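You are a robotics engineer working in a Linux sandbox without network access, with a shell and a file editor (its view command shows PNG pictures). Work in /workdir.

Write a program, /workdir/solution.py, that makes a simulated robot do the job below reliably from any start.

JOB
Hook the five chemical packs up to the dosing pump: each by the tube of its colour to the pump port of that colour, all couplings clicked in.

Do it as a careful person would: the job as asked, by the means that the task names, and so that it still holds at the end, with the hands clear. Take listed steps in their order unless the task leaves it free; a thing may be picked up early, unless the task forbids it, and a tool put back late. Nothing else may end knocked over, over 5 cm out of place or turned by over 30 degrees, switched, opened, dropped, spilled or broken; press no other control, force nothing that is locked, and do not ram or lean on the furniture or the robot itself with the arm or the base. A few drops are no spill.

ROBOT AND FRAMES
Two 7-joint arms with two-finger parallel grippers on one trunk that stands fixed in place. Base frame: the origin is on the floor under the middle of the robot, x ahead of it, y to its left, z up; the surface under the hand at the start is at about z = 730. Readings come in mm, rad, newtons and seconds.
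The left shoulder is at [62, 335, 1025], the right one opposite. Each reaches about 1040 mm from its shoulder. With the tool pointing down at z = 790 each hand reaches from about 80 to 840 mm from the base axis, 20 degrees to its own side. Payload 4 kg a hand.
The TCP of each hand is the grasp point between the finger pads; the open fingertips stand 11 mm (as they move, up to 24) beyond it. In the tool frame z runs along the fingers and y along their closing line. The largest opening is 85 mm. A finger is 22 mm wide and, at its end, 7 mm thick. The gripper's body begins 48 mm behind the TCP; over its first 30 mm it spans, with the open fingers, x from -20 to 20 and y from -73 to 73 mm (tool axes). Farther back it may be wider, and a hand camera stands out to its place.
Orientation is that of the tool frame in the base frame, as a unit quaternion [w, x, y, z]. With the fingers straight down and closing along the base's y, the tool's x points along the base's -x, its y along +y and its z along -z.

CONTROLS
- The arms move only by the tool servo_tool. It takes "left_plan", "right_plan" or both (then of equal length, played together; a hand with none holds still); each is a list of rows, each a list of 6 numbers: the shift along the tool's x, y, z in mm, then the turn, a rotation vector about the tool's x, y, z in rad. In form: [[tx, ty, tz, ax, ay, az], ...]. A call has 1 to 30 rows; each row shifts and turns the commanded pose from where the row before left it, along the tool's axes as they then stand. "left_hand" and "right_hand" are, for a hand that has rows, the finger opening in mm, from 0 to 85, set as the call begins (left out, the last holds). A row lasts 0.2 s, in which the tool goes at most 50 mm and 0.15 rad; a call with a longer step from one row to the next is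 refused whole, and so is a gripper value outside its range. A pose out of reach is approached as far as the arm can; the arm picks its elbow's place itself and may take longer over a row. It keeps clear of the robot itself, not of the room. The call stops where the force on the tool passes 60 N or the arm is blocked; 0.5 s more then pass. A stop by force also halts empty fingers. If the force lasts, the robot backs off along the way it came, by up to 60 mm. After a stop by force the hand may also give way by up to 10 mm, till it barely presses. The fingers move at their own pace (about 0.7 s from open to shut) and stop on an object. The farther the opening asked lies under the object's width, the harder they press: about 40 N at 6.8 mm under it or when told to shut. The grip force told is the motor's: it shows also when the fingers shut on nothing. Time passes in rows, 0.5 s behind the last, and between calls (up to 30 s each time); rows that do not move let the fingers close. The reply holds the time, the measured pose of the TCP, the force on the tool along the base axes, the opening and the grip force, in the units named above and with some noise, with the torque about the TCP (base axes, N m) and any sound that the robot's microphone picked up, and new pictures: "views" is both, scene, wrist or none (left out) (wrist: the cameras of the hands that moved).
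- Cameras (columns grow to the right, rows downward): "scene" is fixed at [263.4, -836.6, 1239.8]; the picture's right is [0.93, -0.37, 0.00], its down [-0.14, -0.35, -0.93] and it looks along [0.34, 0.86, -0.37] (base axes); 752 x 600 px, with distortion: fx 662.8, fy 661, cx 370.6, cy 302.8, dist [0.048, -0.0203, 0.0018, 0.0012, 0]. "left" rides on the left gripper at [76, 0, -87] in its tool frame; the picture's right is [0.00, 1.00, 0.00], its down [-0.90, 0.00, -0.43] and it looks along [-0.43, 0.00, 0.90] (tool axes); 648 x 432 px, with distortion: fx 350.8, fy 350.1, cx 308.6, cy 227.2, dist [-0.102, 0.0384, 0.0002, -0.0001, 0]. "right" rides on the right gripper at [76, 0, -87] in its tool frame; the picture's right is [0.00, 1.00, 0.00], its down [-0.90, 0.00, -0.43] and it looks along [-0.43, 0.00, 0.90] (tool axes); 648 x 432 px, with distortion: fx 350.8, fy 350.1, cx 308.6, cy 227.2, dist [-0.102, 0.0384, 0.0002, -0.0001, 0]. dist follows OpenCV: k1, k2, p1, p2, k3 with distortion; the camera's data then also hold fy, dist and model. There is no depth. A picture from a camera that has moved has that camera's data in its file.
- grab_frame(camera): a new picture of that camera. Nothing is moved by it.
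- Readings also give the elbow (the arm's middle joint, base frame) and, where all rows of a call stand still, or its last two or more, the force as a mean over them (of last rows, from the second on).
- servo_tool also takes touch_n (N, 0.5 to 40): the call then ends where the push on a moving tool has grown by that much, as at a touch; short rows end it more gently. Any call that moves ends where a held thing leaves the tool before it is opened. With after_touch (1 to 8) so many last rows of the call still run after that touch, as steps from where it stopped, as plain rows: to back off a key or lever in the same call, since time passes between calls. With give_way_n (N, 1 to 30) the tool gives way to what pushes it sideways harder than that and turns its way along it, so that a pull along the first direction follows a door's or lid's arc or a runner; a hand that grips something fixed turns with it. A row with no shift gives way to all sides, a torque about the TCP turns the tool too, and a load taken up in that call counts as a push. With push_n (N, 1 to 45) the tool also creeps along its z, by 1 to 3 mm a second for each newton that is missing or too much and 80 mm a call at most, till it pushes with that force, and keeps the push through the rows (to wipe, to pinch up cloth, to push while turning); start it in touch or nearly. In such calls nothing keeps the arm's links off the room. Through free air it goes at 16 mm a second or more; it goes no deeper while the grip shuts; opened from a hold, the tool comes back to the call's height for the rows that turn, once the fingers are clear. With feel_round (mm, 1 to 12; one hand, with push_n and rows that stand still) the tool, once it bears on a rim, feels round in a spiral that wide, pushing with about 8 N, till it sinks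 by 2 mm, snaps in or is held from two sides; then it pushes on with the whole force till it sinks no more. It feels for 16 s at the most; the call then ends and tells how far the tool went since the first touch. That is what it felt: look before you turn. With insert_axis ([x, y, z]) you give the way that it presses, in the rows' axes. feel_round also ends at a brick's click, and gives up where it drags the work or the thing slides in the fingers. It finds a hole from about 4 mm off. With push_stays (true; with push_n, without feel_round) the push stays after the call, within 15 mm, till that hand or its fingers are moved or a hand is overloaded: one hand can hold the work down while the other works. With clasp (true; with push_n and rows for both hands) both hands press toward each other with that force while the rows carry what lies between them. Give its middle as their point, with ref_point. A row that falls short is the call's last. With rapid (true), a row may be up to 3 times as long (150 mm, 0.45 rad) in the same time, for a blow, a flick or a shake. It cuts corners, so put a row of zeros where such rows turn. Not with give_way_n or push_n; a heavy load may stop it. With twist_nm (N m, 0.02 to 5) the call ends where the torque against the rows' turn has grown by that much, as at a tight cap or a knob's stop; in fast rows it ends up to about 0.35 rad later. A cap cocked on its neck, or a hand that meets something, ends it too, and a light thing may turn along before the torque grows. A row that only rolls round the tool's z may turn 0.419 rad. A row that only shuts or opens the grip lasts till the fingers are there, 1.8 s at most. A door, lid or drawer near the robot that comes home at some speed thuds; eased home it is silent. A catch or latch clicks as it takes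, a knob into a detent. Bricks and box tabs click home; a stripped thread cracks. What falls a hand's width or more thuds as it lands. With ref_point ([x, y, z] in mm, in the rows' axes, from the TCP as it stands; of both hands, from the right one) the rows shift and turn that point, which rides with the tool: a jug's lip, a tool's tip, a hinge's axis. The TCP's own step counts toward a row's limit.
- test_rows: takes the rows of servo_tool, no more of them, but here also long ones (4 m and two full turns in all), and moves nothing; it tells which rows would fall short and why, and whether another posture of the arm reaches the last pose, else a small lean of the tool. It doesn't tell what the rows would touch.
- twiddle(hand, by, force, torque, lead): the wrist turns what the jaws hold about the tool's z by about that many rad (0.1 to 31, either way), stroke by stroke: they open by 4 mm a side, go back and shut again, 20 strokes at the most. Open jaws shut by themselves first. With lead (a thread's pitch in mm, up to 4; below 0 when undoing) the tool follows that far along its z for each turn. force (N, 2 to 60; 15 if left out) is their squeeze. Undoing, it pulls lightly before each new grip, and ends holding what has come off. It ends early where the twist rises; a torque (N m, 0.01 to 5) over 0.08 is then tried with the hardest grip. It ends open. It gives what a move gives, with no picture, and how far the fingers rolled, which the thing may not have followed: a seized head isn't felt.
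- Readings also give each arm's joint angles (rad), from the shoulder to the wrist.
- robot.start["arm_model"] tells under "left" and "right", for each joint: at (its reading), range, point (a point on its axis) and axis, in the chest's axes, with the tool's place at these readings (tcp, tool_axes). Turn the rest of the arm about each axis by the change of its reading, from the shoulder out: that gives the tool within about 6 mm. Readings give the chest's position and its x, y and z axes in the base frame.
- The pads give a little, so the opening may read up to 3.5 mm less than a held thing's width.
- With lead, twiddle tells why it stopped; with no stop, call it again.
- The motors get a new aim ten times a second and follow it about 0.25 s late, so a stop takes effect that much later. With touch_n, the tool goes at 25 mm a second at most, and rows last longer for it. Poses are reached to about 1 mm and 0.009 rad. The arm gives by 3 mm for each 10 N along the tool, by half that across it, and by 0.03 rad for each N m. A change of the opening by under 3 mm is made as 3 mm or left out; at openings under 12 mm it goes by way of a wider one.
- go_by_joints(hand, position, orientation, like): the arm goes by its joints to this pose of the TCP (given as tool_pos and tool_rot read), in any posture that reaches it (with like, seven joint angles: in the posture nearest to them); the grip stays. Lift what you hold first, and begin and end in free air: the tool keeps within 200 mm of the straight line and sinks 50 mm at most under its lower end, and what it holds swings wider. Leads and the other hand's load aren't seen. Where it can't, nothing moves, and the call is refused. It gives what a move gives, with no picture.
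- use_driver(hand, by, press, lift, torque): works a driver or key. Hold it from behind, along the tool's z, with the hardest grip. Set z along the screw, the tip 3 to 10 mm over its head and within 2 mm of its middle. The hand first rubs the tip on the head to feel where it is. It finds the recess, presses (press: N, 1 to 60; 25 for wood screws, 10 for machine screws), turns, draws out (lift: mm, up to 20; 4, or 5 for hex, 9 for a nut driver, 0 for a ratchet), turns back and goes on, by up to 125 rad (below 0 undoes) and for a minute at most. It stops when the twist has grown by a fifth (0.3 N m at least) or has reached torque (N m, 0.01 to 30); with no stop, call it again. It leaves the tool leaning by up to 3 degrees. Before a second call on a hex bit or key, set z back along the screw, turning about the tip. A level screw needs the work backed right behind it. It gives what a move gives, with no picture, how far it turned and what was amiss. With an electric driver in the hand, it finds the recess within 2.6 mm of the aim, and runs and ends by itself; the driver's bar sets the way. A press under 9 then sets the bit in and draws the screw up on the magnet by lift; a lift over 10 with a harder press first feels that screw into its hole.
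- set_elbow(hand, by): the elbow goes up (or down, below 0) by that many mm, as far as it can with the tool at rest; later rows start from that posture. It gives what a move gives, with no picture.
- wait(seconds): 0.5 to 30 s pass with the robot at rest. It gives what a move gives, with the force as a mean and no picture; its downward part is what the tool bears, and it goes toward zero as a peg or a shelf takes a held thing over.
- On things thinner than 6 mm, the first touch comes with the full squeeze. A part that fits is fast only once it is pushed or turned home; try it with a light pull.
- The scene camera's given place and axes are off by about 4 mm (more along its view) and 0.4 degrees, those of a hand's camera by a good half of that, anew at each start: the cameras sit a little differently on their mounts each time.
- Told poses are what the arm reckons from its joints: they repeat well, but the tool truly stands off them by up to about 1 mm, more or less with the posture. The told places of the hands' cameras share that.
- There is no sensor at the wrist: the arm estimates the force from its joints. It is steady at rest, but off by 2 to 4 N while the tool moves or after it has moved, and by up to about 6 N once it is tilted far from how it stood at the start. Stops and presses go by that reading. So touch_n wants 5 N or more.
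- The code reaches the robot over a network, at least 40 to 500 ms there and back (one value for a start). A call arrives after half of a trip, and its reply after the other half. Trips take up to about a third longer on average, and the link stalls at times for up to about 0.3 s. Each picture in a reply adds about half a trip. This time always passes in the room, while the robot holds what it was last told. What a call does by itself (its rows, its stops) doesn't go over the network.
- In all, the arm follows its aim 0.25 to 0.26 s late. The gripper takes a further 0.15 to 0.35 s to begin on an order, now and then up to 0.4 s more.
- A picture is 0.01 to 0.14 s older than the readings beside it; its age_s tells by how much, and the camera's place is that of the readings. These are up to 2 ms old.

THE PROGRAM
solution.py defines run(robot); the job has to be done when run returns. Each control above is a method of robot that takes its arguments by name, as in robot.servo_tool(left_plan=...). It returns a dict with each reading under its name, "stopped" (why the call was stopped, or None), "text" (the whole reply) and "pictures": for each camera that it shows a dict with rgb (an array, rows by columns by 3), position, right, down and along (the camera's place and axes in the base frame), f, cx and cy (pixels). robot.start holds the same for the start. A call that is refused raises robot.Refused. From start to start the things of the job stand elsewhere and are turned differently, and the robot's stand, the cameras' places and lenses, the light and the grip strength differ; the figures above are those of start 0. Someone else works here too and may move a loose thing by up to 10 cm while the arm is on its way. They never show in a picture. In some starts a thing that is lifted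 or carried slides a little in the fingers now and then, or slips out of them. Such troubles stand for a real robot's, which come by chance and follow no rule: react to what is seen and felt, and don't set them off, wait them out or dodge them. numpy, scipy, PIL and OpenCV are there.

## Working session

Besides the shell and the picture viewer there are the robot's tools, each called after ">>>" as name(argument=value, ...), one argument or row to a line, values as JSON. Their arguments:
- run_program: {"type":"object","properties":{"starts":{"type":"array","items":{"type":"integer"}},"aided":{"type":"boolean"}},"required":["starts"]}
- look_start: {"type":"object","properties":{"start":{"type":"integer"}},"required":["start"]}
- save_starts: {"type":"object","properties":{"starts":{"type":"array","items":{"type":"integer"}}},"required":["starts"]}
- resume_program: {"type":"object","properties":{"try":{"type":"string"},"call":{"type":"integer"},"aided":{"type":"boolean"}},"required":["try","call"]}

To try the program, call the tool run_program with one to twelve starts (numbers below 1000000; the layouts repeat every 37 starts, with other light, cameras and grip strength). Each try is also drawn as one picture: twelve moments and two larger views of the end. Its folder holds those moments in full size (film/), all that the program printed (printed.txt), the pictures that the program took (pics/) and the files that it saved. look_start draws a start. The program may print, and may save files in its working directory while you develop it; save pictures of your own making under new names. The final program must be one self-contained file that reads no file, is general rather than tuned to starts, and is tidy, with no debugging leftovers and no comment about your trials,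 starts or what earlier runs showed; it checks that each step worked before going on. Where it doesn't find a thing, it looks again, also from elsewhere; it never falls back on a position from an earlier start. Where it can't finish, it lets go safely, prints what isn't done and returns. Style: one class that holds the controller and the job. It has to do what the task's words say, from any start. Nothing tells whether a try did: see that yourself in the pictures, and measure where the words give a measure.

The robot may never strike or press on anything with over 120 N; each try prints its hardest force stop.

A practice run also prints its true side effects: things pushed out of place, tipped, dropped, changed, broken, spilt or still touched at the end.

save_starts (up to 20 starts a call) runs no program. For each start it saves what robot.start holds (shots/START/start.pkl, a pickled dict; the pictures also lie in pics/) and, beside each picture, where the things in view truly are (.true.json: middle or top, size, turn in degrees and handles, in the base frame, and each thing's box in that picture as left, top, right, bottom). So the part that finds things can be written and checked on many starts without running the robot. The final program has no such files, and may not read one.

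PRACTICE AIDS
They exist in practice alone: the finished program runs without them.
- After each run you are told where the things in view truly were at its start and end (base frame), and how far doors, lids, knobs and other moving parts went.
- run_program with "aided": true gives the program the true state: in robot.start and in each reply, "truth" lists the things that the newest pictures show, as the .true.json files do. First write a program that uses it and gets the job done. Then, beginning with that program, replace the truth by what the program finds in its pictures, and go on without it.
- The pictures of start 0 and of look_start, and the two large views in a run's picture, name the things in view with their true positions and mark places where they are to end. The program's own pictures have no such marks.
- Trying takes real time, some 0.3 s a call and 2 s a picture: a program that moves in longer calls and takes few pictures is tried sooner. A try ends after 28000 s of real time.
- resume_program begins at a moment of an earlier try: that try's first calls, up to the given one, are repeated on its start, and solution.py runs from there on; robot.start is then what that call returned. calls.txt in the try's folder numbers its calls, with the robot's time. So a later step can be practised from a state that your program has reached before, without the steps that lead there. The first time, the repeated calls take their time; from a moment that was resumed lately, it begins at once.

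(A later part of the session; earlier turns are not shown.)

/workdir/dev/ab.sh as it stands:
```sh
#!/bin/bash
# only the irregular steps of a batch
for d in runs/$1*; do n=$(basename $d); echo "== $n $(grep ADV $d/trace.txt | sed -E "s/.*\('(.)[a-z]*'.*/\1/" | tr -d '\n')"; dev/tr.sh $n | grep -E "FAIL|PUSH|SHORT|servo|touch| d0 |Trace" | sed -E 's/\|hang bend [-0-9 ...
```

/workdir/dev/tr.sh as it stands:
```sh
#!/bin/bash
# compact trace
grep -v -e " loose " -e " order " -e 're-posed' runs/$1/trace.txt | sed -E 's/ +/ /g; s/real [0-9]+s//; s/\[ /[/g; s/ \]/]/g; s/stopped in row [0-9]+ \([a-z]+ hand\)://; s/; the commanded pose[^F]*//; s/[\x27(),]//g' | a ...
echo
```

>>> run_program(
  starts=[12,15,16,17,18,19,20,21,22,23],
  aided=true,
)

```text
start 12: the program ran to its end; ended at 918 s after 433 calls; force stops 0; side effects: none; picture: runs/024_start12/film.png
truly, at the start (base frame, mm): red tube middle [511.0, 71.0, 737.0]; red coupling middle [642.0, 4.0, 737.0], turned 52.0 degrees; red coupling middle [616.0, -29.0, 738.0], turned 58.0 degrees; yellow tube middle [412.0, -211.0, 733.0]; yellow coupling middle [560.0, -209.0, 737.0], turned 78.0 degrees; yellow coupling middle [547.0, -272.0, 737.0], turned 78.0 degrees; green tube middle [438.0, 144.0, 736.0]; green coupling middle [540.0, 257.0, 737.0], turned 124.0 degrees; green coupling middle [599.0, 145.0, 742.0], turned 100.0 degrees; blue tube middle [520.0, 134.0, 735.0]; blue coupling middle [672.0, 127.0, 737.0], turned 83.0 degrees; blue coupling middle [652.0, 91.0, 737.0], turned 82.0 degrees; purple tube middle [507.0, -104.0, 733.0]; purple coupling middle [655.0, -119.0, 737.0], turned 72.0 degrees; purple coupling middle [635.0, -180.0, 737.0], turned 72.0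 degrees
truly, at the end (base frame, mm): red tube middle [602.0, 203.0, 751.0]; red coupling middle [724.0, 360.0, 774.0], turned 92.0 degrees; red coupling middle [724.0, 44.0, 774.0], turned 86.0 degrees; yellow tube middle [597.0, 94.0, 753.0]; yellow coupling middle [713.0, 243.0, 774.0], turned 99.0 degrees; yellow coupling middle [724.0, -56.0, 775.0], turned 86.0 degrees; green tube middle [603.0, 0.0, 756.0]; green coupling middle [725.0, -157.0, 775.0], turned -90.0 degrees; green coupling middle [721.0, 156.0, 775.0], turned -84.0 degrees; blue tube middle [595.0, -138.0, 752.0]; blue coupling middle [724.0, -7.0, 775.0], turned 92.0 degrees; blue coupling middle [724.0, -269.0, 774.0], turned 89.0 degrees; purple tube middle [595.0, -245.0, 750.0]; purple coupling middle [724.0, -107.0, 774.0], turned 91.0 degrees; purple coupling middle [725.0, -376.0, 775.0], turned 88.0 degrees; nozzle board middle [484.0, 580.0, 740.0], turned -90.0 degrees
truly, parts that move: waffle iron lid turns from 0 (shut) to 100 (open) degrees: 100 at the start, 100 to 100 on the way, 100 at the end
plugged 10 tried 2 real 2245s

start 15: the program ran to its end; ended at 868 s after 381 calls; force stops 0; side effects: none; picture: runs/024_start15/film.png
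truly, at the start (base frame, mm): red tube middle [424.0, -130.0, 735.0]; red coupling middle [555.0, -70.0, 737.0], turned 103.0 degrees; red coupling middle [574.0, -124.0, 738.0], turned 100.0 degrees; yellow tube middle [408.0, -411.0, 733.0]; yellow coupling middle [543.0, -350.0, 737.0], turned 102.0 degrees; yellow coupling middle [557.0, -413.0, 737.0], turned 102.0 degrees; green tube middle [306.0, 68.0, 733.0]; green coupling middle [448.0, 107.0, 737.0], turned 93.0 degrees; green coupling middle [453.0, 44.0, 738.0], turned 92.0 degrees; blue tube middle [422.0, 43.0, 733.0]; blue coupling middle [558.0, 101.0, 737.0], turned 101.0 degrees; blue coupling middle [570.0, 38.0, 737.0], turned 101.0 degrees; purple tube middle [430.0, -210.0, 733.0]; purple coupling middle [580.0, -227.0, 737.0], turned 76.0 degrees; purple coupling middle [555.0, -284.0, 737.0], turned 71.0 degrees; delimer pack middle [692.0, 70.0, 810.0], turned -90.0 degrees
truly, at the end (base frame, mm): red tube middle [502.0, 107.0, 752.0]; red coupling middle [624.0, 265.0, 774.0], turned 93.0 degrees; red coupling middle [625.0, -49.0, 775.0], turned 88.0 degrees; yellow tube middle [502.0, 6.0, 755.0]; yellow coupling middle [624.0, 165.0, 774.0], turned 91.0 degrees; yellow coupling middle [625.0, -149.0, 775.0], turned 88.0 degrees; green tube middle [504.0, -90.0, 750.0]; green coupling middle [624.0, 69.0, 775.0], turned 92.0 degrees; green coupling middle [625.0, -249.0, 775.0], turned 87.0 degrees; blue tube middle [495.0, -232.0, 751.0]; blue coupling middle [625.0, -100.0, 775.0], turned 91.0 degrees; blue coupling middle [625.0, -369.0, 775.0], turned 87.0 degrees; purple tube middle [495.0, -330.0, 753.0]; purple coupling middle [625.0, -200.0, 774.0], turned 90.0 degrees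; purple coupling middle [625.0, -465.0, 775.0], turned 89.0 degrees; thumb nut middle [429.0, 442.0, 750.0], turned 90.0 degrees
truly, parts that move: waffle iron lid turns from 0 (shut) to 100 (open) degrees: 100 at the start, 100 to 100 on the way, 100 at the end
plugged 10 tried 0 real 1915s

start 16: the program ran to its end; ended at 1096 s after 572 calls; force stops 0; side effects: none; picture: runs/024_start16/film.png
truly, at the start (base frame, mm): red tube middle [481.0, 78.0, 735.0]; red coupling middle [624.0, 55.0, 737.0], turned 71.0 degrees; red coupling middle [613.0, 12.0, 737.0], turned 73.0 degrees; yellow tube middle [407.0, -213.0, 733.0]; yellow coupling middle [555.0, -211.0, 737.0], turned 79.0 degrees; yellow coupling middle [542.0, -273.0, 737.0], turned 79.0 degrees; green tube middle [415.0, 267.0, 733.0]; green coupling middle [557.0, 310.0, 737.0], turned 94.0 degrees; green coupling middle [562.0, 246.0, 737.0], turned 94.0 degrees; blue tube middle [449.0, 110.0, 736.0]; blue coupling middle [573.0, 188.0, 737.0], turned 112.0 degrees; blue coupling middle [598.0, 125.0, 738.0], turned 107.0 degrees; purple tube middle [406.0, -44.0, 733.0]; purple coupling middle [553.0, -64.0, 737.0], turned 70.0 degrees; purple coupling middle [531.0, -124.0, 737.0], turned 70.0 degrees; delimer pack middle [725.0, 162.0, 810.0], turned -93.0 degrees
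truly, at the end (base frame, mm): red tube middle [562.0, 220.0, 766.0]; red coupling middle [674.0, 360.0, 775.0], turned -89.0 degrees; red coupling middle [668.0, 70.0, 775.0], turned -100.0 degrees; yellow tube middle [536.0, 128.0, 751.0]; yellow coupling middle [674.0, 265.0, 775.0], turned 93.0 degrees; yellow coupling middle [650.0, -28.0, 774.0], turned 79.0 degrees; green tube middle [502.0, 21.0, 751.0]; green coupling middle [632.0, 149.0, 774.0], turned 104.0 degrees; green coupling middle [630.0, -125.0, 775.0], turned 77.0 degrees; blue tube middle [540.0, -126.0, 754.0]; blue coupling middle [658.0, 20.0, 775.0], turned 85.0 degrees; blue coupling middle [675.0, -270.0, 775.0], turned 89.0 degrees; purple tube middle [536.0, -229.0, 751.0]; purple coupling middle [642.0, -78.0, 775.0], turned 82.0 degrees; purple coupling middle [675.0, -377.0, 775.0], turned 88.0 degrees; thumb nut middle [479.0, 542.0, 750.0], turned 90.0 degrees
truly, parts that move: waffle iron lid turns from 0 (shut) to 100 (open) degrees: 100 at the start, 100 to 100 on the way, 100 at the end
plugged 10 tried 6 real 2514s

start 17: the program ran to its end; ended at 1922 s after 798 calls; force stops 0; side effects: none; picture: runs/024_start17/film.png
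truly, at the start (base frame, mm): red tube middle [454.0, 31.0, 733.0]; red coupling middle [583.0, 104.0, 737.0], turned 107.0 degrees; red coupling middle [602.0, 43.0, 737.0], turned 107.0 degrees; yellow tube middle [453.0, -294.0, 733.0]; yellow coupling middle [577.0, -213.0, 737.0], turned 111.0 degrees; yellow coupling middle [600.0, -273.0, 737.0], turned 111.0 degrees; green tube middle [423.0, 243.0, 735.0]; green coupling middle [529.0, 346.0, 737.0], turned 121.0 degrees; green coupling middle [563.0, 292.0, 737.0], turned 124.0 degrees; blue tube middle [382.0, 199.0, 735.0]; blue coupling middle [520.0, 152.0, 738.0], turned 62.0 degrees; blue coupling middle [503.0, 118.0, 737.0], turned 67.0 degrees; purple tube middle [489.0, -121.0, 733.0]; purple coupling middle [612.0, -38.0, 737.0], turned 112.0 degrees; purple coupling middle [636.0, -98.0, 737.0], turned 112.0 degrees; rinse aid pack middle [730.0, -215.0, 810.0], turned -90.0 degrees
truly, at the end (base frame, mm): red tube middle [551.0, 255.0, 753.0]; red coupling middle [674.0, 410.0, 774.0], turned 91.0 degrees; red coupling middle [674.0, 101.0, 775.0], turned 88.0 degrees; yellow tube middle [577.0, 158.0, 766.0]; yellow coupling middle [674.0, 1.0, 774.0], turned 87.0 degrees; yellow coupling middle [675.0, 315.0, 775.0], turned 91.0 degrees; green tube middle [554.0, 52.0, 754.0]; green coupling middle [674.0, 214.0, 774.0], turned 92.0 degrees; green coupling middle [675.0, -99.0, 775.0], turned 88.0 degrees; blue tube middle [544.0, -84.0, 752.0]; blue coupling middle [674.0, 49.0, 775.0], turned 93.0 degrees; blue coupling middle [675.0, -215.0, 775.0], turned 89.0 degrees; purple tube middle [543.0, -181.0, 750.0]; purple coupling middle [675.0, -50.0, 775.0], turned 92.0 degrees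; purple coupling middle [672.0, -314.0, 774.0], turned 88.0 degrees; rinse jet middle [395.0, 580.0, 746.0], turned 90.0 degrees
truly, parts that move: waffle iron lid turns from 0 (shut) to 100 (open) degrees: 100 at the start, 100 to 100 on the way, 100 at the end; dough press lever turns from 0 (shut) to 66 (open) degrees: -0 at the start, -0 to -0 on the way, -0 at the end
plugged 10 tried 7 real 4612s

start 18: the program ran to its end; ended at 1028 s after 481 calls; force stops 0; side effects: none; picture: runs/024_start18/film.png
truly, at the start (base frame, mm): red tube middle [426.0, -102.0, 736.0]; red coupling middle [523.0, 17.0, 738.0], turned 129.0 degrees; red coupling middle [562.0, -50.0, 738.0], turned 127.0 degrees; yellow tube middle [346.0, -257.0, 733.0]; yellow coupling middle [486.0, -305.0, 737.0], turned 59.0 degrees; yellow coupling middle [453.0, -359.0, 737.0], turned 59.0 degrees; green tube middle [330.0, 290.0, 733.0]; green coupling middle [478.0, 284.0, 737.0], turned 75.0 degrees; green coupling middle [462.0, 222.0, 737.0], turned 75.0 degrees; blue tube middle [409.0, 169.0, 733.0]; blue coupling middle [549.0, 122.0, 737.0], turned 59.0 degrees; blue coupling middle [517.0, 67.0, 737.0], turned 59.0 degrees; purple tube middle [426.0, -84.0, 736.0]; purple coupling middle [554.0, -152.0, 739.0], turned 50.0 degrees; purple coupling middle [531.0, -188.0, 737.0], turned 56.0 degrees; dosing pump middle [673.0, -92.0, 815.0], turned -88.0 degrees
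truly, at the end (base frame, mm): red tube middle [512.0, 173.0, 760.0]; red coupling middle [625.0, 10.0, 775.0], turned 88.0 degrees; red coupling middle [624.0, 327.0, 775.0], turned -149.0 degrees; yellow tube middle [501.0, 64.0, 750.0]; yellow coupling middle [624.0, 221.0, 775.0], turned 94.0 degrees; yellow coupling middle [624.0, -89.0, 774.0], turned 87.0 degrees; green tube middle [502.0, -34.0, 752.0]; green coupling middle [625.0, 120.0, 775.0], turned 91.0 degrees; green coupling middle [625.0, -190.0, 775.0], turned 88.0 degrees; blue tube middle [519.0, -169.0, 758.0]; blue coupling middle [625.0, -41.0, 775.0], turned -89.0 degrees; blue coupling middle [623.0, -302.0, 775.0], turned -94.0 degrees; purple tube middle [484.0, -250.0, 750.0]; purple coupling middle [625.0, -141.0, 774.0], turned 91.0 degrees; purple coupling middle [607.0, -384.0, 775.0], turned 72.0 degrees; thumb nut middle [429.0, 492.0, 750.0], turned 90.0 degrees
truly, parts that move: waffle iron lid turns from 0 (shut) to 100 (open) degrees: 100 at the start, 100 to 100 on the way, 100 at the end
plugged 10 tried 2 real 2535s

start 19: the program ran to its end; ended at 978 s after 421 calls; force stops 0; side effects: none; picture: runs/024_start19/film.png
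truly, at the start (base frame, mm): red tube middle [530.0, -148.0, 733.0]; red coupling middle [639.0, -47.0, 737.0], turned 121.0 degrees; red coupling middle [671.0, -102.0, 737.0], turned 120.0 degrees; yellow tube middle [532.0, -398.0, 733.0]; yellow coupling middle [678.0, -371.0, 737.0], turned 88.0 degrees; yellow coupling middle [676.0, -435.0, 737.0], turned 88.0 degrees; green tube middle [479.0, 112.0, 736.0]; green coupling middle [578.0, 218.0, 737.0], turned 122.0 degrees; green coupling middle [614.0, 175.0, 738.0], turned 129.0 degrees; blue tube middle [489.0, 72.0, 735.0]; blue coupling middle [640.0, 93.0, 737.0], turned 84.0 degrees; blue coupling middle [619.0, -9.0, 738.0], turned 71.0 degrees; purple tube middle [486.0, -300.0, 733.0]; purple coupling middle [606.0, -214.0, 737.0], turned 113.0 degrees; purple coupling middle [632.0, -273.0, 737.0], turned 113.0 degrees
truly, at the end (base frame, mm): red tube middle [602.0, 105.0, 753.0]; red coupling middle [725.0, 260.0, 775.0], turned 91.0 degrees; red coupling middle [725.0, -49.0, 775.0], turned 89.0 degrees; yellow tube middle [602.0, 8.0, 754.0]; yellow coupling middle [725.0, 165.0, 775.0], turned 91.0 degrees; yellow coupling middle [725.0, -149.0, 775.0], turned 88.0 degrees; green tube middle [604.0, -90.0, 750.0]; green coupling middle [724.0, 69.0, 775.0], turned 93.0 degrees; green coupling middle [725.0, -249.0, 775.0], turned 88.0 degrees; blue tube middle [595.0, -234.0, 754.0]; blue coupling middle [725.0, -100.0, 775.0], turned 90.0 degrees; blue coupling middle [725.0, -370.0, 775.0], turned 90.0 degrees; purple tube middle [595.0, -333.0, 752.0]; purple coupling middle [725.0, -200.0, 775.0], turned 91.0 degrees; purple coupling middle [725.0, -465.0, 775.0], turned 89.0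 degrees; drive nozzle middle [445.0, 480.0, 746.0], turned 90.0 degrees
truly, parts that move: waffle iron lid turns from 0 (shut) to 100 (open) degrees: 100 at the start, 100 to 100 on the way, 100 at the end
plugged 10 tried 2 real 2162s

start 20: the program ran to its end; ended at 1458 s after 602 calls; force stops 0; side effects: none; picture: runs/024_start20/film.png
truly, at the start (base frame, mm): red tube middle [390.0, -26.0, 733.0]; red coupling middle [527.0, 31.0, 737.0], turned 101.0 degrees; red coupling middle [535.0, -20.0, 737.0], turned 106.0 degrees; yellow tube middle [417.0, -220.0, 733.0]; yellow coupling middle [560.0, -259.0, 737.0], turned 62.0 degrees; yellow coupling middle [531.0, -316.0, 737.0], turned 62.0 degrees; green tube middle [435.0, 229.0, 733.0]; green coupling middle [543.0, 330.0, 737.0], turned 121.0 degrees; green coupling middle [576.0, 275.0, 737.0], turned 121.0 degrees; blue tube middle [310.0, 55.0, 733.0]; blue coupling middle [443.0, 119.0, 737.0], turned 103.0 degrees; blue coupling middle [458.0, 56.0, 737.0], turned 103.0 degrees; purple tube middle [359.0, -74.0, 736.0]; purple coupling middle [498.0, -117.0, 738.0], turned 60.0 degrees; purple coupling middle [485.0, -142.0, 737.0], turned 74.0 degrees; presoak pack middle [692.0, 315.0, 810.0], turned -90.0 degrees
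truly, at the end (base frame, mm): red tube middle [500.0, 258.0, 750.0]; red coupling middle [624.0, 409.0, 775.0], turned 93.0 degrees; red coupling middle [625.0, 110.0, 775.0], turned 88.0 degrees; yellow tube middle [500.0, 162.0, 754.0]; yellow coupling middle [624.0, 314.0, 775.0], turned 92.0 degrees; yellow coupling middle [625.0, 10.0, 775.0], turned 88.0 degrees; green tube middle [502.0, 65.0, 751.0]; green coupling middle [624.0, 219.0, 774.0], turned 92.0 degrees; green coupling middle [624.0, -90.0, 775.0], turned 87.0 degrees; blue tube middle [497.0, -79.0, 749.0]; blue coupling middle [625.0, 59.0, 775.0], turned 92.0 degrees; blue coupling middle [624.0, -219.0, 775.0], turned 87.0 degrees; purple tube middle [495.0, -175.0, 755.0]; purple coupling middle [624.0, -315.0, 774.0], turned -90.0 degrees; purple coupling middle [624.0, -41.0, 775.0], turned -90.0 degrees; hub spacer middle [506.0, 585.0, 750.0], turned -90.0 degrees
truly, parts that move: waffle iron lid turns from 0 (shut) to 100 (open) degrees: 100 at the start, 100 to 100 on the way, 100 at the end
plugged 10 tried 3 real 3447s

start 21: the program ran to its end; ended at 829 s after 402 calls; force stops 0; side effects: none; picture: runs/024_start21/film.png
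truly, at the start (base frame, mm): red tube middle [389.0, -22.0, 733.0]; red coupling middle [537.0, -8.0, 737.0], turned 83.0 degrees; red coupling middle [529.0, -71.0, 737.0], turned 83.0 degrees; yellow tube middle [423.0, -310.0, 733.0]; yellow coupling middle [571.0, -314.0, 737.0], turned 76.0 degrees; yellow coupling middle [555.0, -376.0, 737.0], turned 76.0 degrees; green tube middle [302.0, 303.0, 732.0]; green coupling middle [449.0, 318.0, 737.0], turned 83.0 degrees; green coupling middle [442.0, 255.0, 737.0], turned 83.0 degrees; blue tube middle [397.0, 185.0, 733.0]; blue coupling middle [543.0, 208.0, 737.0], turned 87.0 degrees; blue coupling middle [539.0, 144.0, 737.0], turned 87.0 degrees; purple tube middle [414.0, -162.0, 733.0]; purple coupling middle [558.0, -128.0, 737.0], turned 91.0 degrees; purple coupling middle [560.0, -192.0, 737.0], turned 91.0 degrees; delimer pack middle [678.0, 165.0, 810.0], turned -94.0 degrees
truly, at the end (base frame, mm): red tube middle [502.0, 203.0, 751.0]; red coupling middle [624.0, 359.0, 775.0], turned 92.0 degrees; red coupling middle [625.0, 50.0, 775.0], turned 88.0 degrees; yellow tube middle [502.0, 106.0, 752.0]; yellow coupling middle [624.0, 264.0, 774.0], turned 92.0 degrees; yellow coupling middle [625.0, -50.0, 775.0], turned 88.0 degrees; green tube middle [501.0, 6.0, 755.0]; green coupling middle [624.0, 161.0, 775.0], turned 91.0 degrees; green coupling middle [624.0, -150.0, 775.0], turned 88.0 degrees; blue tube middle [495.0, -135.0, 750.0]; blue coupling middle [624.0, -1.0, 774.0], turned 92.0 degrees; blue coupling middle [624.0, -269.0, 775.0], turned 88.0 degrees; purple tube middle [512.0, -248.0, 757.0]; purple coupling middle [624.0, -100.0, 774.0], turned 90.0 degrees;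 purple coupling middle [621.0, -376.0, 775.0], turned 94.0 degrees; thumb nut middle [429.0, 542.0, 750.0], turned 90.0 degrees
truly, parts that move: waffle iron lid turns from 0 (shut) to 100 (open) degrees: 100 at the start, 100 to 100 on the way, 100 at the end
plugged 10 tried 0 real 1994s

start 22: the program ran to its end; ended at 1130 s after 526 calls; force stops 0; side effects: none; picture: runs/024_start22/film.png
truly, at the start (base frame, mm): red tube middle [409.0, -15.0, 733.0]; red coupling middle [562.0, -35.0, 737.0], turned 73.0 degrees; red coupling middle [531.0, -90.0, 737.0], turned 74.0 degrees; yellow tube middle [431.0, -320.0, 733.0]; yellow coupling middle [578.0, -335.0, 737.0], turned 72.0 degrees; yellow coupling middle [558.0, -396.0, 737.0], turned 72.0 degrees; green tube middle [345.0, 256.0, 733.0]; green coupling middle [493.0, 248.0, 737.0], turned 74.0 degrees; green coupling middle [475.0, 186.0, 737.0], turned 74.0 degrees; blue tube middle [397.0, 107.0, 735.0]; blue coupling middle [530.0, 133.0, 739.0], turned -67.0 degrees; blue coupling middle [529.0, 51.0, 738.0], turned -121.0 degrees; purple tube middle [374.0, -156.0, 733.0]; purple coupling middle [521.0, -135.0, 737.0], turned 86.0 degrees; purple coupling middle [516.0, -199.0, 737.0], turned 86.0 degrees; delimer pack middle [682.0, 110.0, 810.0], turned -94.0 degrees
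truly, at the end (base frame, mm): red tube middle [512.0, 154.0, 763.0]; red coupling middle [625.0, -5.0, 775.0], turned 89.0 degrees; red coupling middle [624.0, 310.0, 774.0], turned 94.0 degrees; yellow tube middle [505.0, 63.0, 753.0]; yellow coupling middle [624.0, 214.0, 775.0], turned 92.0 degrees; yellow coupling middle [624.0, -104.0, 775.0], turned 86.0 degrees; green tube middle [501.0, -53.0, 756.0]; green coupling middle [624.0, 104.0, 775.0], turned 92.0 degrees; green coupling middle [625.0, -205.0, 775.0], turned 89.0 degrees; blue tube middle [521.0, -187.0, 758.0]; blue coupling middle [625.0, -56.0, 775.0], turned -88.0 degrees; blue coupling middle [625.0, -318.0, 775.0], turned -92.0 degrees; purple tube middle [495.0, -289.0, 751.0]; purple coupling middle [625.0, -156.0, 775.0], turned 91.0 degrees; purple coupling middle [625.0, -422.0, 775.0], turned 89.0 degrees; hub spacer middle [506.0, 485.0, 750.0], turned -90.0 degrees
truly, parts that move: waffle iron lid turns from 0 (shut) to 100 (open) degrees: 100 at the start, 100 to 100 on the way, 100 at the end
plugged 10 tried 2 real 2605s

start 23: the program ran to its end; ended at 951 s after 421 calls; force stops 0; side effects: none; picture: runs/024_start23/film.png
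truly, at the start (base frame, mm): red tube middle [452.0, -102.0, 733.0]; red coupling middle [588.0, -44.0, 737.0], turned 101.0 degrees; red coupling middle [600.0, -105.0, 737.0], turned 97.0 degrees; yellow tube middle [460.0, -250.0, 733.0]; yellow coupling middle [603.0, -292.0, 737.0], turned 64.0 degrees; yellow coupling middle [572.0, -346.0, 737.0], turned 61.0 degrees; green tube middle [368.0, 264.0, 733.0]; green coupling middle [514.0, 240.0, 737.0], turned 68.0 degrees; green coupling middle [490.0, 181.0, 737.0], turned 68.0 degrees; blue tube middle [387.0, 14.0, 733.0]; blue coupling middle [521.0, 77.0, 737.0], turned 103.0 degrees; blue coupling middle [536.0, 15.0, 737.0], turned 103.0 degrees; purple tube middle [439.0, -230.0, 737.0]; purple coupling middle [542.0, -126.0, 737.0], turned 115.0 degrees; purple coupling middle [591.0, -198.0, 738.0], turned 117.0 degrees; delimer pack middle [733.0, 118.0, 810.0], turned -91.0 degrees
truly, at the end (base frame, mm): red tube middle [554.0, 162.0, 752.0]; red coupling middle [675.0, 318.0, 775.0], turned 91.0 degrees; red coupling middle [675.0, 1.0, 775.0], turned 88.0 degrees; yellow tube middle [562.0, 62.0, 765.0]; yellow coupling middle [675.0, -100.0, 775.0], turned 88.0 degrees; yellow coupling middle [675.0, 215.0, 775.0], turned -126.0 degrees; green tube middle [556.0, -36.0, 758.0]; green coupling middle [675.0, 116.0, 775.0], turned 92.0 degrees; green coupling middle [673.0, -200.0, 774.0], turned 88.0 degrees; blue tube middle [543.0, -175.0, 752.0]; blue coupling middle [674.0, -50.0, 774.0], turned 90.0 degrees; blue coupling middle [674.0, -313.0, 775.0], turned 87.0 degrees; purple tube middle [545.0, -291.0, 751.0]; purple coupling middle [673.0, -151.0, 774.0], turned 93.0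 degrees; purple coupling middle [674.0, -426.0, 775.0], turned 88.0 degrees; thumb nut middle [479.0, 492.0, 750.0], turned 90.0 degrees
truly, parts that move: waffle iron lid turns from 0 (shut) to 100 (open) degrees: 100 at the start, 100 to 100 on the way, 100 at the end
plugged 10 tried 3 real 2148s
```

```bash
cd /workdir; ls runs | tail -20; wc -l dev/p*.py; dev/ab.sh 024 170 | head -150
```

```text
019_start11
019_start12
019_start13
019_start14
019_start8
019_start9
020_start12
021_start12
022_start9
023_start12
024_start12
024_start15
024_start16
024_start17
024_start18
024_start19
024_start20
024_start21
024_start22
024_start23
   225 dev/p0_head.py
   256 dev/p1_old.py
   268 dev/p1_see.py
   108 dev/p2_move.py
   540 dev/p3_job.py
   420 dev/p3_old.py
   483 dev/p3_v2.py
    73 dev/p9_debug.py
  2373 total
== 024_start12 rryyppbbbggggg
[485s p54] L blue pump tube [693 119] c15 |take tube d0 y64 o19 c9.1 w4.5 p2.1|touch 6.0 [0.8 0.4 10]
[665s p72] L green pack tube [525 152] c5.5  |FAIL: the coupling is harder to get at than it seemed
[679s p75] L green pack tube [526 151] c5.5 |take T d1 y-87 o20 c42 w14 p0.0|hang 0 tilt 74 [617 -87 737]|touch 7.0 [-0.2 -0.7 -55]|touch 7.0 [0.6 -0.2 -32] |FAIL: the tu
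[825s p87] R green pump T [615 -158] c12 |take tube d0 y-65 o19 c4.5 w3.8 p-5.8 
== 024_start15 ggrrbbyyppp
[746s p75] R purple pump tube [541 -315] c4.8 |take tube d0 y27 o19 c4.9 w4.8 p0.2 
== 024_start16 yyppbbggrrrrrrrrrrrrrr
[440s p54] L green pack T [557 310] c0.0 |take T d1 y4 o28 c0.0 w14 p0.0|hang 0 tilt 72 [576 -113 737]|  4 True end [15 -5 0] [16 -6 0] [16 -6 -2] [17 -6 2]
[588s p68] L red pack tube [666 30] c4.9 |take tube d0 y-44 o19 c4.5 w4.7 p5.5|touch 6.0 [1.3 -0.7 8.6]
[634s p72] R red pump T [583 -134] c18 |take tube d0 y-44 o11 c6.7 w4.3 p0.0|touch 7.0 [5.1 72 -71]|touch 7.0 [4.8 63 -61] |FAIL: the tube is caught
[676s p76] L red pump tube [618 17] c5.2 |take tube d0 y32 o19 c4.9 w3.9 p-5.8|touch 6.0 [0.4 -0.9 4.5]|servo left None None w 47 [485 64 893]
[715s p80] L red pack tube [554 106] c4.2 |take tube d0 y16 o19 c4.2 w4.3 p1.3|touch 6.0 [-0.2 -0.7 4.7]
[830s p91] L red pump tube [468 154] c4.6 |take tube d0 y75 o19 c5.6 w3.9 p-0.4 
[871s p95] L red pump T [543 106] c0.3 |take T d1 y-89 o28 c0.3|touch 6.0 [0.7 11 16] |FAIL: something is under the fingers
[890s p99] L red pump T [556 112] c2.8 |take T d1 y-85 o28 c2.8|touch 6.0 [1.2 11 18] |FAIL: something is under the fingers
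[913s p103] L red pump upR [557 116] c3.3 |take upright d0 y-81 o28 c3.3 w15 p-7.9 
[949s p107] L red pump T [580 86 739] c0.2 |take T d1 y-73 o28 c0.3|touch 6.0 [-1.8 4.7 22] |FAIL: something is under the fingers
[968s p111] L red pump T [582 87 740] c3.6 |take T d1 y-74 o28 c2.8|touch 6.0 [-1.4 5.2 23] |FAIL: something is under the fingers
[989s p115] L red pump upR [583 85] c3.3 |take upright d0 y-74 o28 c3.3 w16 p-13|touch 6.0 [0.4 -0. 1.6]
[1023s p119] L red pump upR [589 85 739] c3.2 |take upright d0 y-65 o28 c3.2|touch 6.0 [1.1 -0.1 17] |FAIL: something is under the fingers
== 024_start17 ppbbgggggggggrrryy
[73s p12] R purple pack T [637 -95] c0.1 |take T d1 y22 o28 c0.1 w14 p0.0|hang 0 tilt 48 [506 -108 737]|  2 True end [-1 0 -3] [0 0 -2]
[337s p40] L green pack T [542 327] c0.3 |take T d1 y77 o28 c0.3 w14 p0.0|hang 0 tilt 66 [576 -68 737] |FAIL: the arm fell
[465s p45] L green pack T [595 380] c0.0 |take T d1 y-2 o28 c0.0 w14 p0.0|hang 0 tilt 62 [566 -48 737]|  4 False end [3 2 -4] [3 2 -2] [4 2 -10] [0 2 -1]|  4 False end [8
[654s p56] L green pack T [589 311] c0.1 |take T d1 y33 o28 c0.1 w14 p7.7|hang 0 tilt 68 [586 -78 737] |FAIL: the arm fell |The arm keeps its posture: it found no way the
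[764s p61] L green pack T [597 230] c0.0 |take T d1 y-7 o28 c0.0 w14 p6.4|hang 0 tilt 74 [575 -118 737]|  4 False end [-1 0 -5] [-2 0 -3] [3 0 -13] [1 0 -2]|  4 False end
[955s p72] L green pack T [589 175] c0.0 |take T d1 y11 o28 c0.0 w14 p9.4|hang 0 tilt 66 [585 -58 737]|  4 False end [0 0 -6] [-3 0 -5] [4 0 -14] [5 -1 -1]|  4 False end 
[1239s p91] L green pack T [551 144] c0.1 |take T d1 y36 o28 c0.1 w14 p9.8| 4 False end [0 0 -4] [-3 -1 -3] [5 0 -13] [5 -1 1]|  4 False end [13 -3 -3] [12 -5 1] [13 -5 -
[1384s p103] L green pack T [582 193] c2.6 |take T d1 y39 o28 c2.6 w15 p11| 4 False end [-1 0 -3] [-7 0 -2] [2 0 -11] [0 -1 3]|  4 False end [9 -3 -6] [8 -4 -1] [12 -5 -5
[1578s p122] L red pack tube [598 63] c4.4 |take tube d0 y3 o19 c4.1 w4.4 p2.2 
== 024_start18 yyppbggrbrrbb
[316s p40] R blue pack T [518 68] c0.2 |take T d1 y-30 o28 c0.1 w14 p0.0|hang 0 tilt 48 [447 -71 737]|  4 False end [13 7 -4] [13 7 -2] [14 7 -6] [10 7 0]|  4 False end [
[641s p65] R red pump tube [550 -124] c5.5 |take tube d0 y54 o19 c5.5 w4.3 p1.8|touch 7.0 [20 -65 -64]|touch 7.0 [19 -60 -58] |FAIL: the tube is caught
[684s p69] R blue pack tube [538 -29 743] c5.4 |take tube d0 y43 o19 c5.4 w5.0 p34 
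== 024_start19 ggrrryyyppbb
[278s p33] L red pump T [667 130] c0.1 |take T d1 y-24 o28 c0.1 w14 p0.0|SHORT left [672 -48 795] [653 -32 842] [1.2 1.4 1.7 1.3 -1.5 1.3 -3.1] [left hand out of reach ap
[401s p46] R yellow pump T [677 -436] c0.4 |take T d1 y-2 o28 c0.0 w14 p0.0|hang 20 tilt 76 [647 159 737]|SHORT right [636 -150 842] [794 74 1259] [1. 1. 1.9 0.7 -1.5 1.1
== 024_start20 prrpbbggyypppp
[77s p12] R purple pack T [485 -142] c1.6 |take T d1 y-16 o20 c1.7 w14 p0.0|hang 0 tilt 48 [533 -101 737]|  4 False end [2 -1 -6] [0 -1 -6] [5 -1 -15] [6 -1 -5]|  4 False
[387s p38] R purple pack T [536 -179] c0.1 |take T d1 y12 o28 c0.0|touch 6.0 [-0.2 -0.4 0.4] w15 p9.3|hang 0 tilt 48 [495 -72 737]|  4 False end [1 -1 -5] [-3 -1 -5] [5 -
[1052s p91] R purple pack tube [530 -86] c5.4 |take tube d0 y44 o19 c5.4 w4.4 p8.6 
[1107s p95] R purple pack T [524 -111] c0.0 |take T d1 y0 o28 c0.0 w14 p0.0|hang 0 tilt 28 [427 -211 737]|  4 False end [-3 -1 -3] [-4 -1 -2] [-1 -1 -8] [-7 -1 0]|  4 Fal
== 024_start21 rrbbyyppggg
[568s p68] L green pack upR [449 320] c3.0 |take upright d0 y-7 o28 c3.0 w14 p0.1|hang 0 tilt 70 [527 -132 737]|touch 7.0 [-0.4 0.7 -112]
[742s p79] R green pump tube [511 -132] c4.8 |take T d1 y-52 o28 c0.2 w15 p-10| 4 False end [-3 3 -2] [-4 3 0] [-3 3 -3] [-8 4 0]|  2 True end [-4 2 -2] [0 2 -1]|END 10 
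== 024_start22 yyyppbbgggrrr
[135s p19] L yellow pack tube [514 155] c5.0 |take tube d0 y43 o19 c5.0 w4.1 p-1.8|touch 6.0 [-0.1 -0. 3.8]
[504s p58] L green pack T [488 244] c0.1 |take T d1 y-18 o28 c0.1 w14 p0.0|hang 0 tilt 64 [416 -135 737]|  4 False end [10 -6 -3] [9 -6 -2] [10 -6 -6] [9 -7 0]|  4 False 
[813s p83] L red pack T [578 -50] c0.1 |take T d1 y-29 o28 c0.6 w14 p0.0|hang 0 tilt 48 [536 64 737]|  4 False end [3 1 -6] [2 1 -5] [6 1 -12] [5 1 -4]|  4 False end [15 
== 024_start23 ppbbbggrrbyybb
[295s p33] R blue pump tube [591 -184] c7.7 |take tube d0 y51 o19 c9.1|touch 6.0 [0.2 -0.4 0.5] w4.8 p1.0|touch 7.0 [23 15 -9.]|touch 7.0 [21 13 -6.7] |FAIL: the tube is 
[334s p37] R blue pump T [586 -198] c1.5  |FAIL: the coupling is harder to get at than it seemed
[599s p61] L red pump T [557 25] c0.6 |take T d1 y-65 o24 c0.6 w14 p-7.4| 2 True end [-10 -2 -1] [0 0 3]
[651s p68] R blue pump tube [586 -197] c5.9  |FAIL: the coupling is not where it was
[823s p85] R blue pump tube [602 -176] c8.2 |take tube d0 y50 o11 c8.6 w4.3 p0.0 
```

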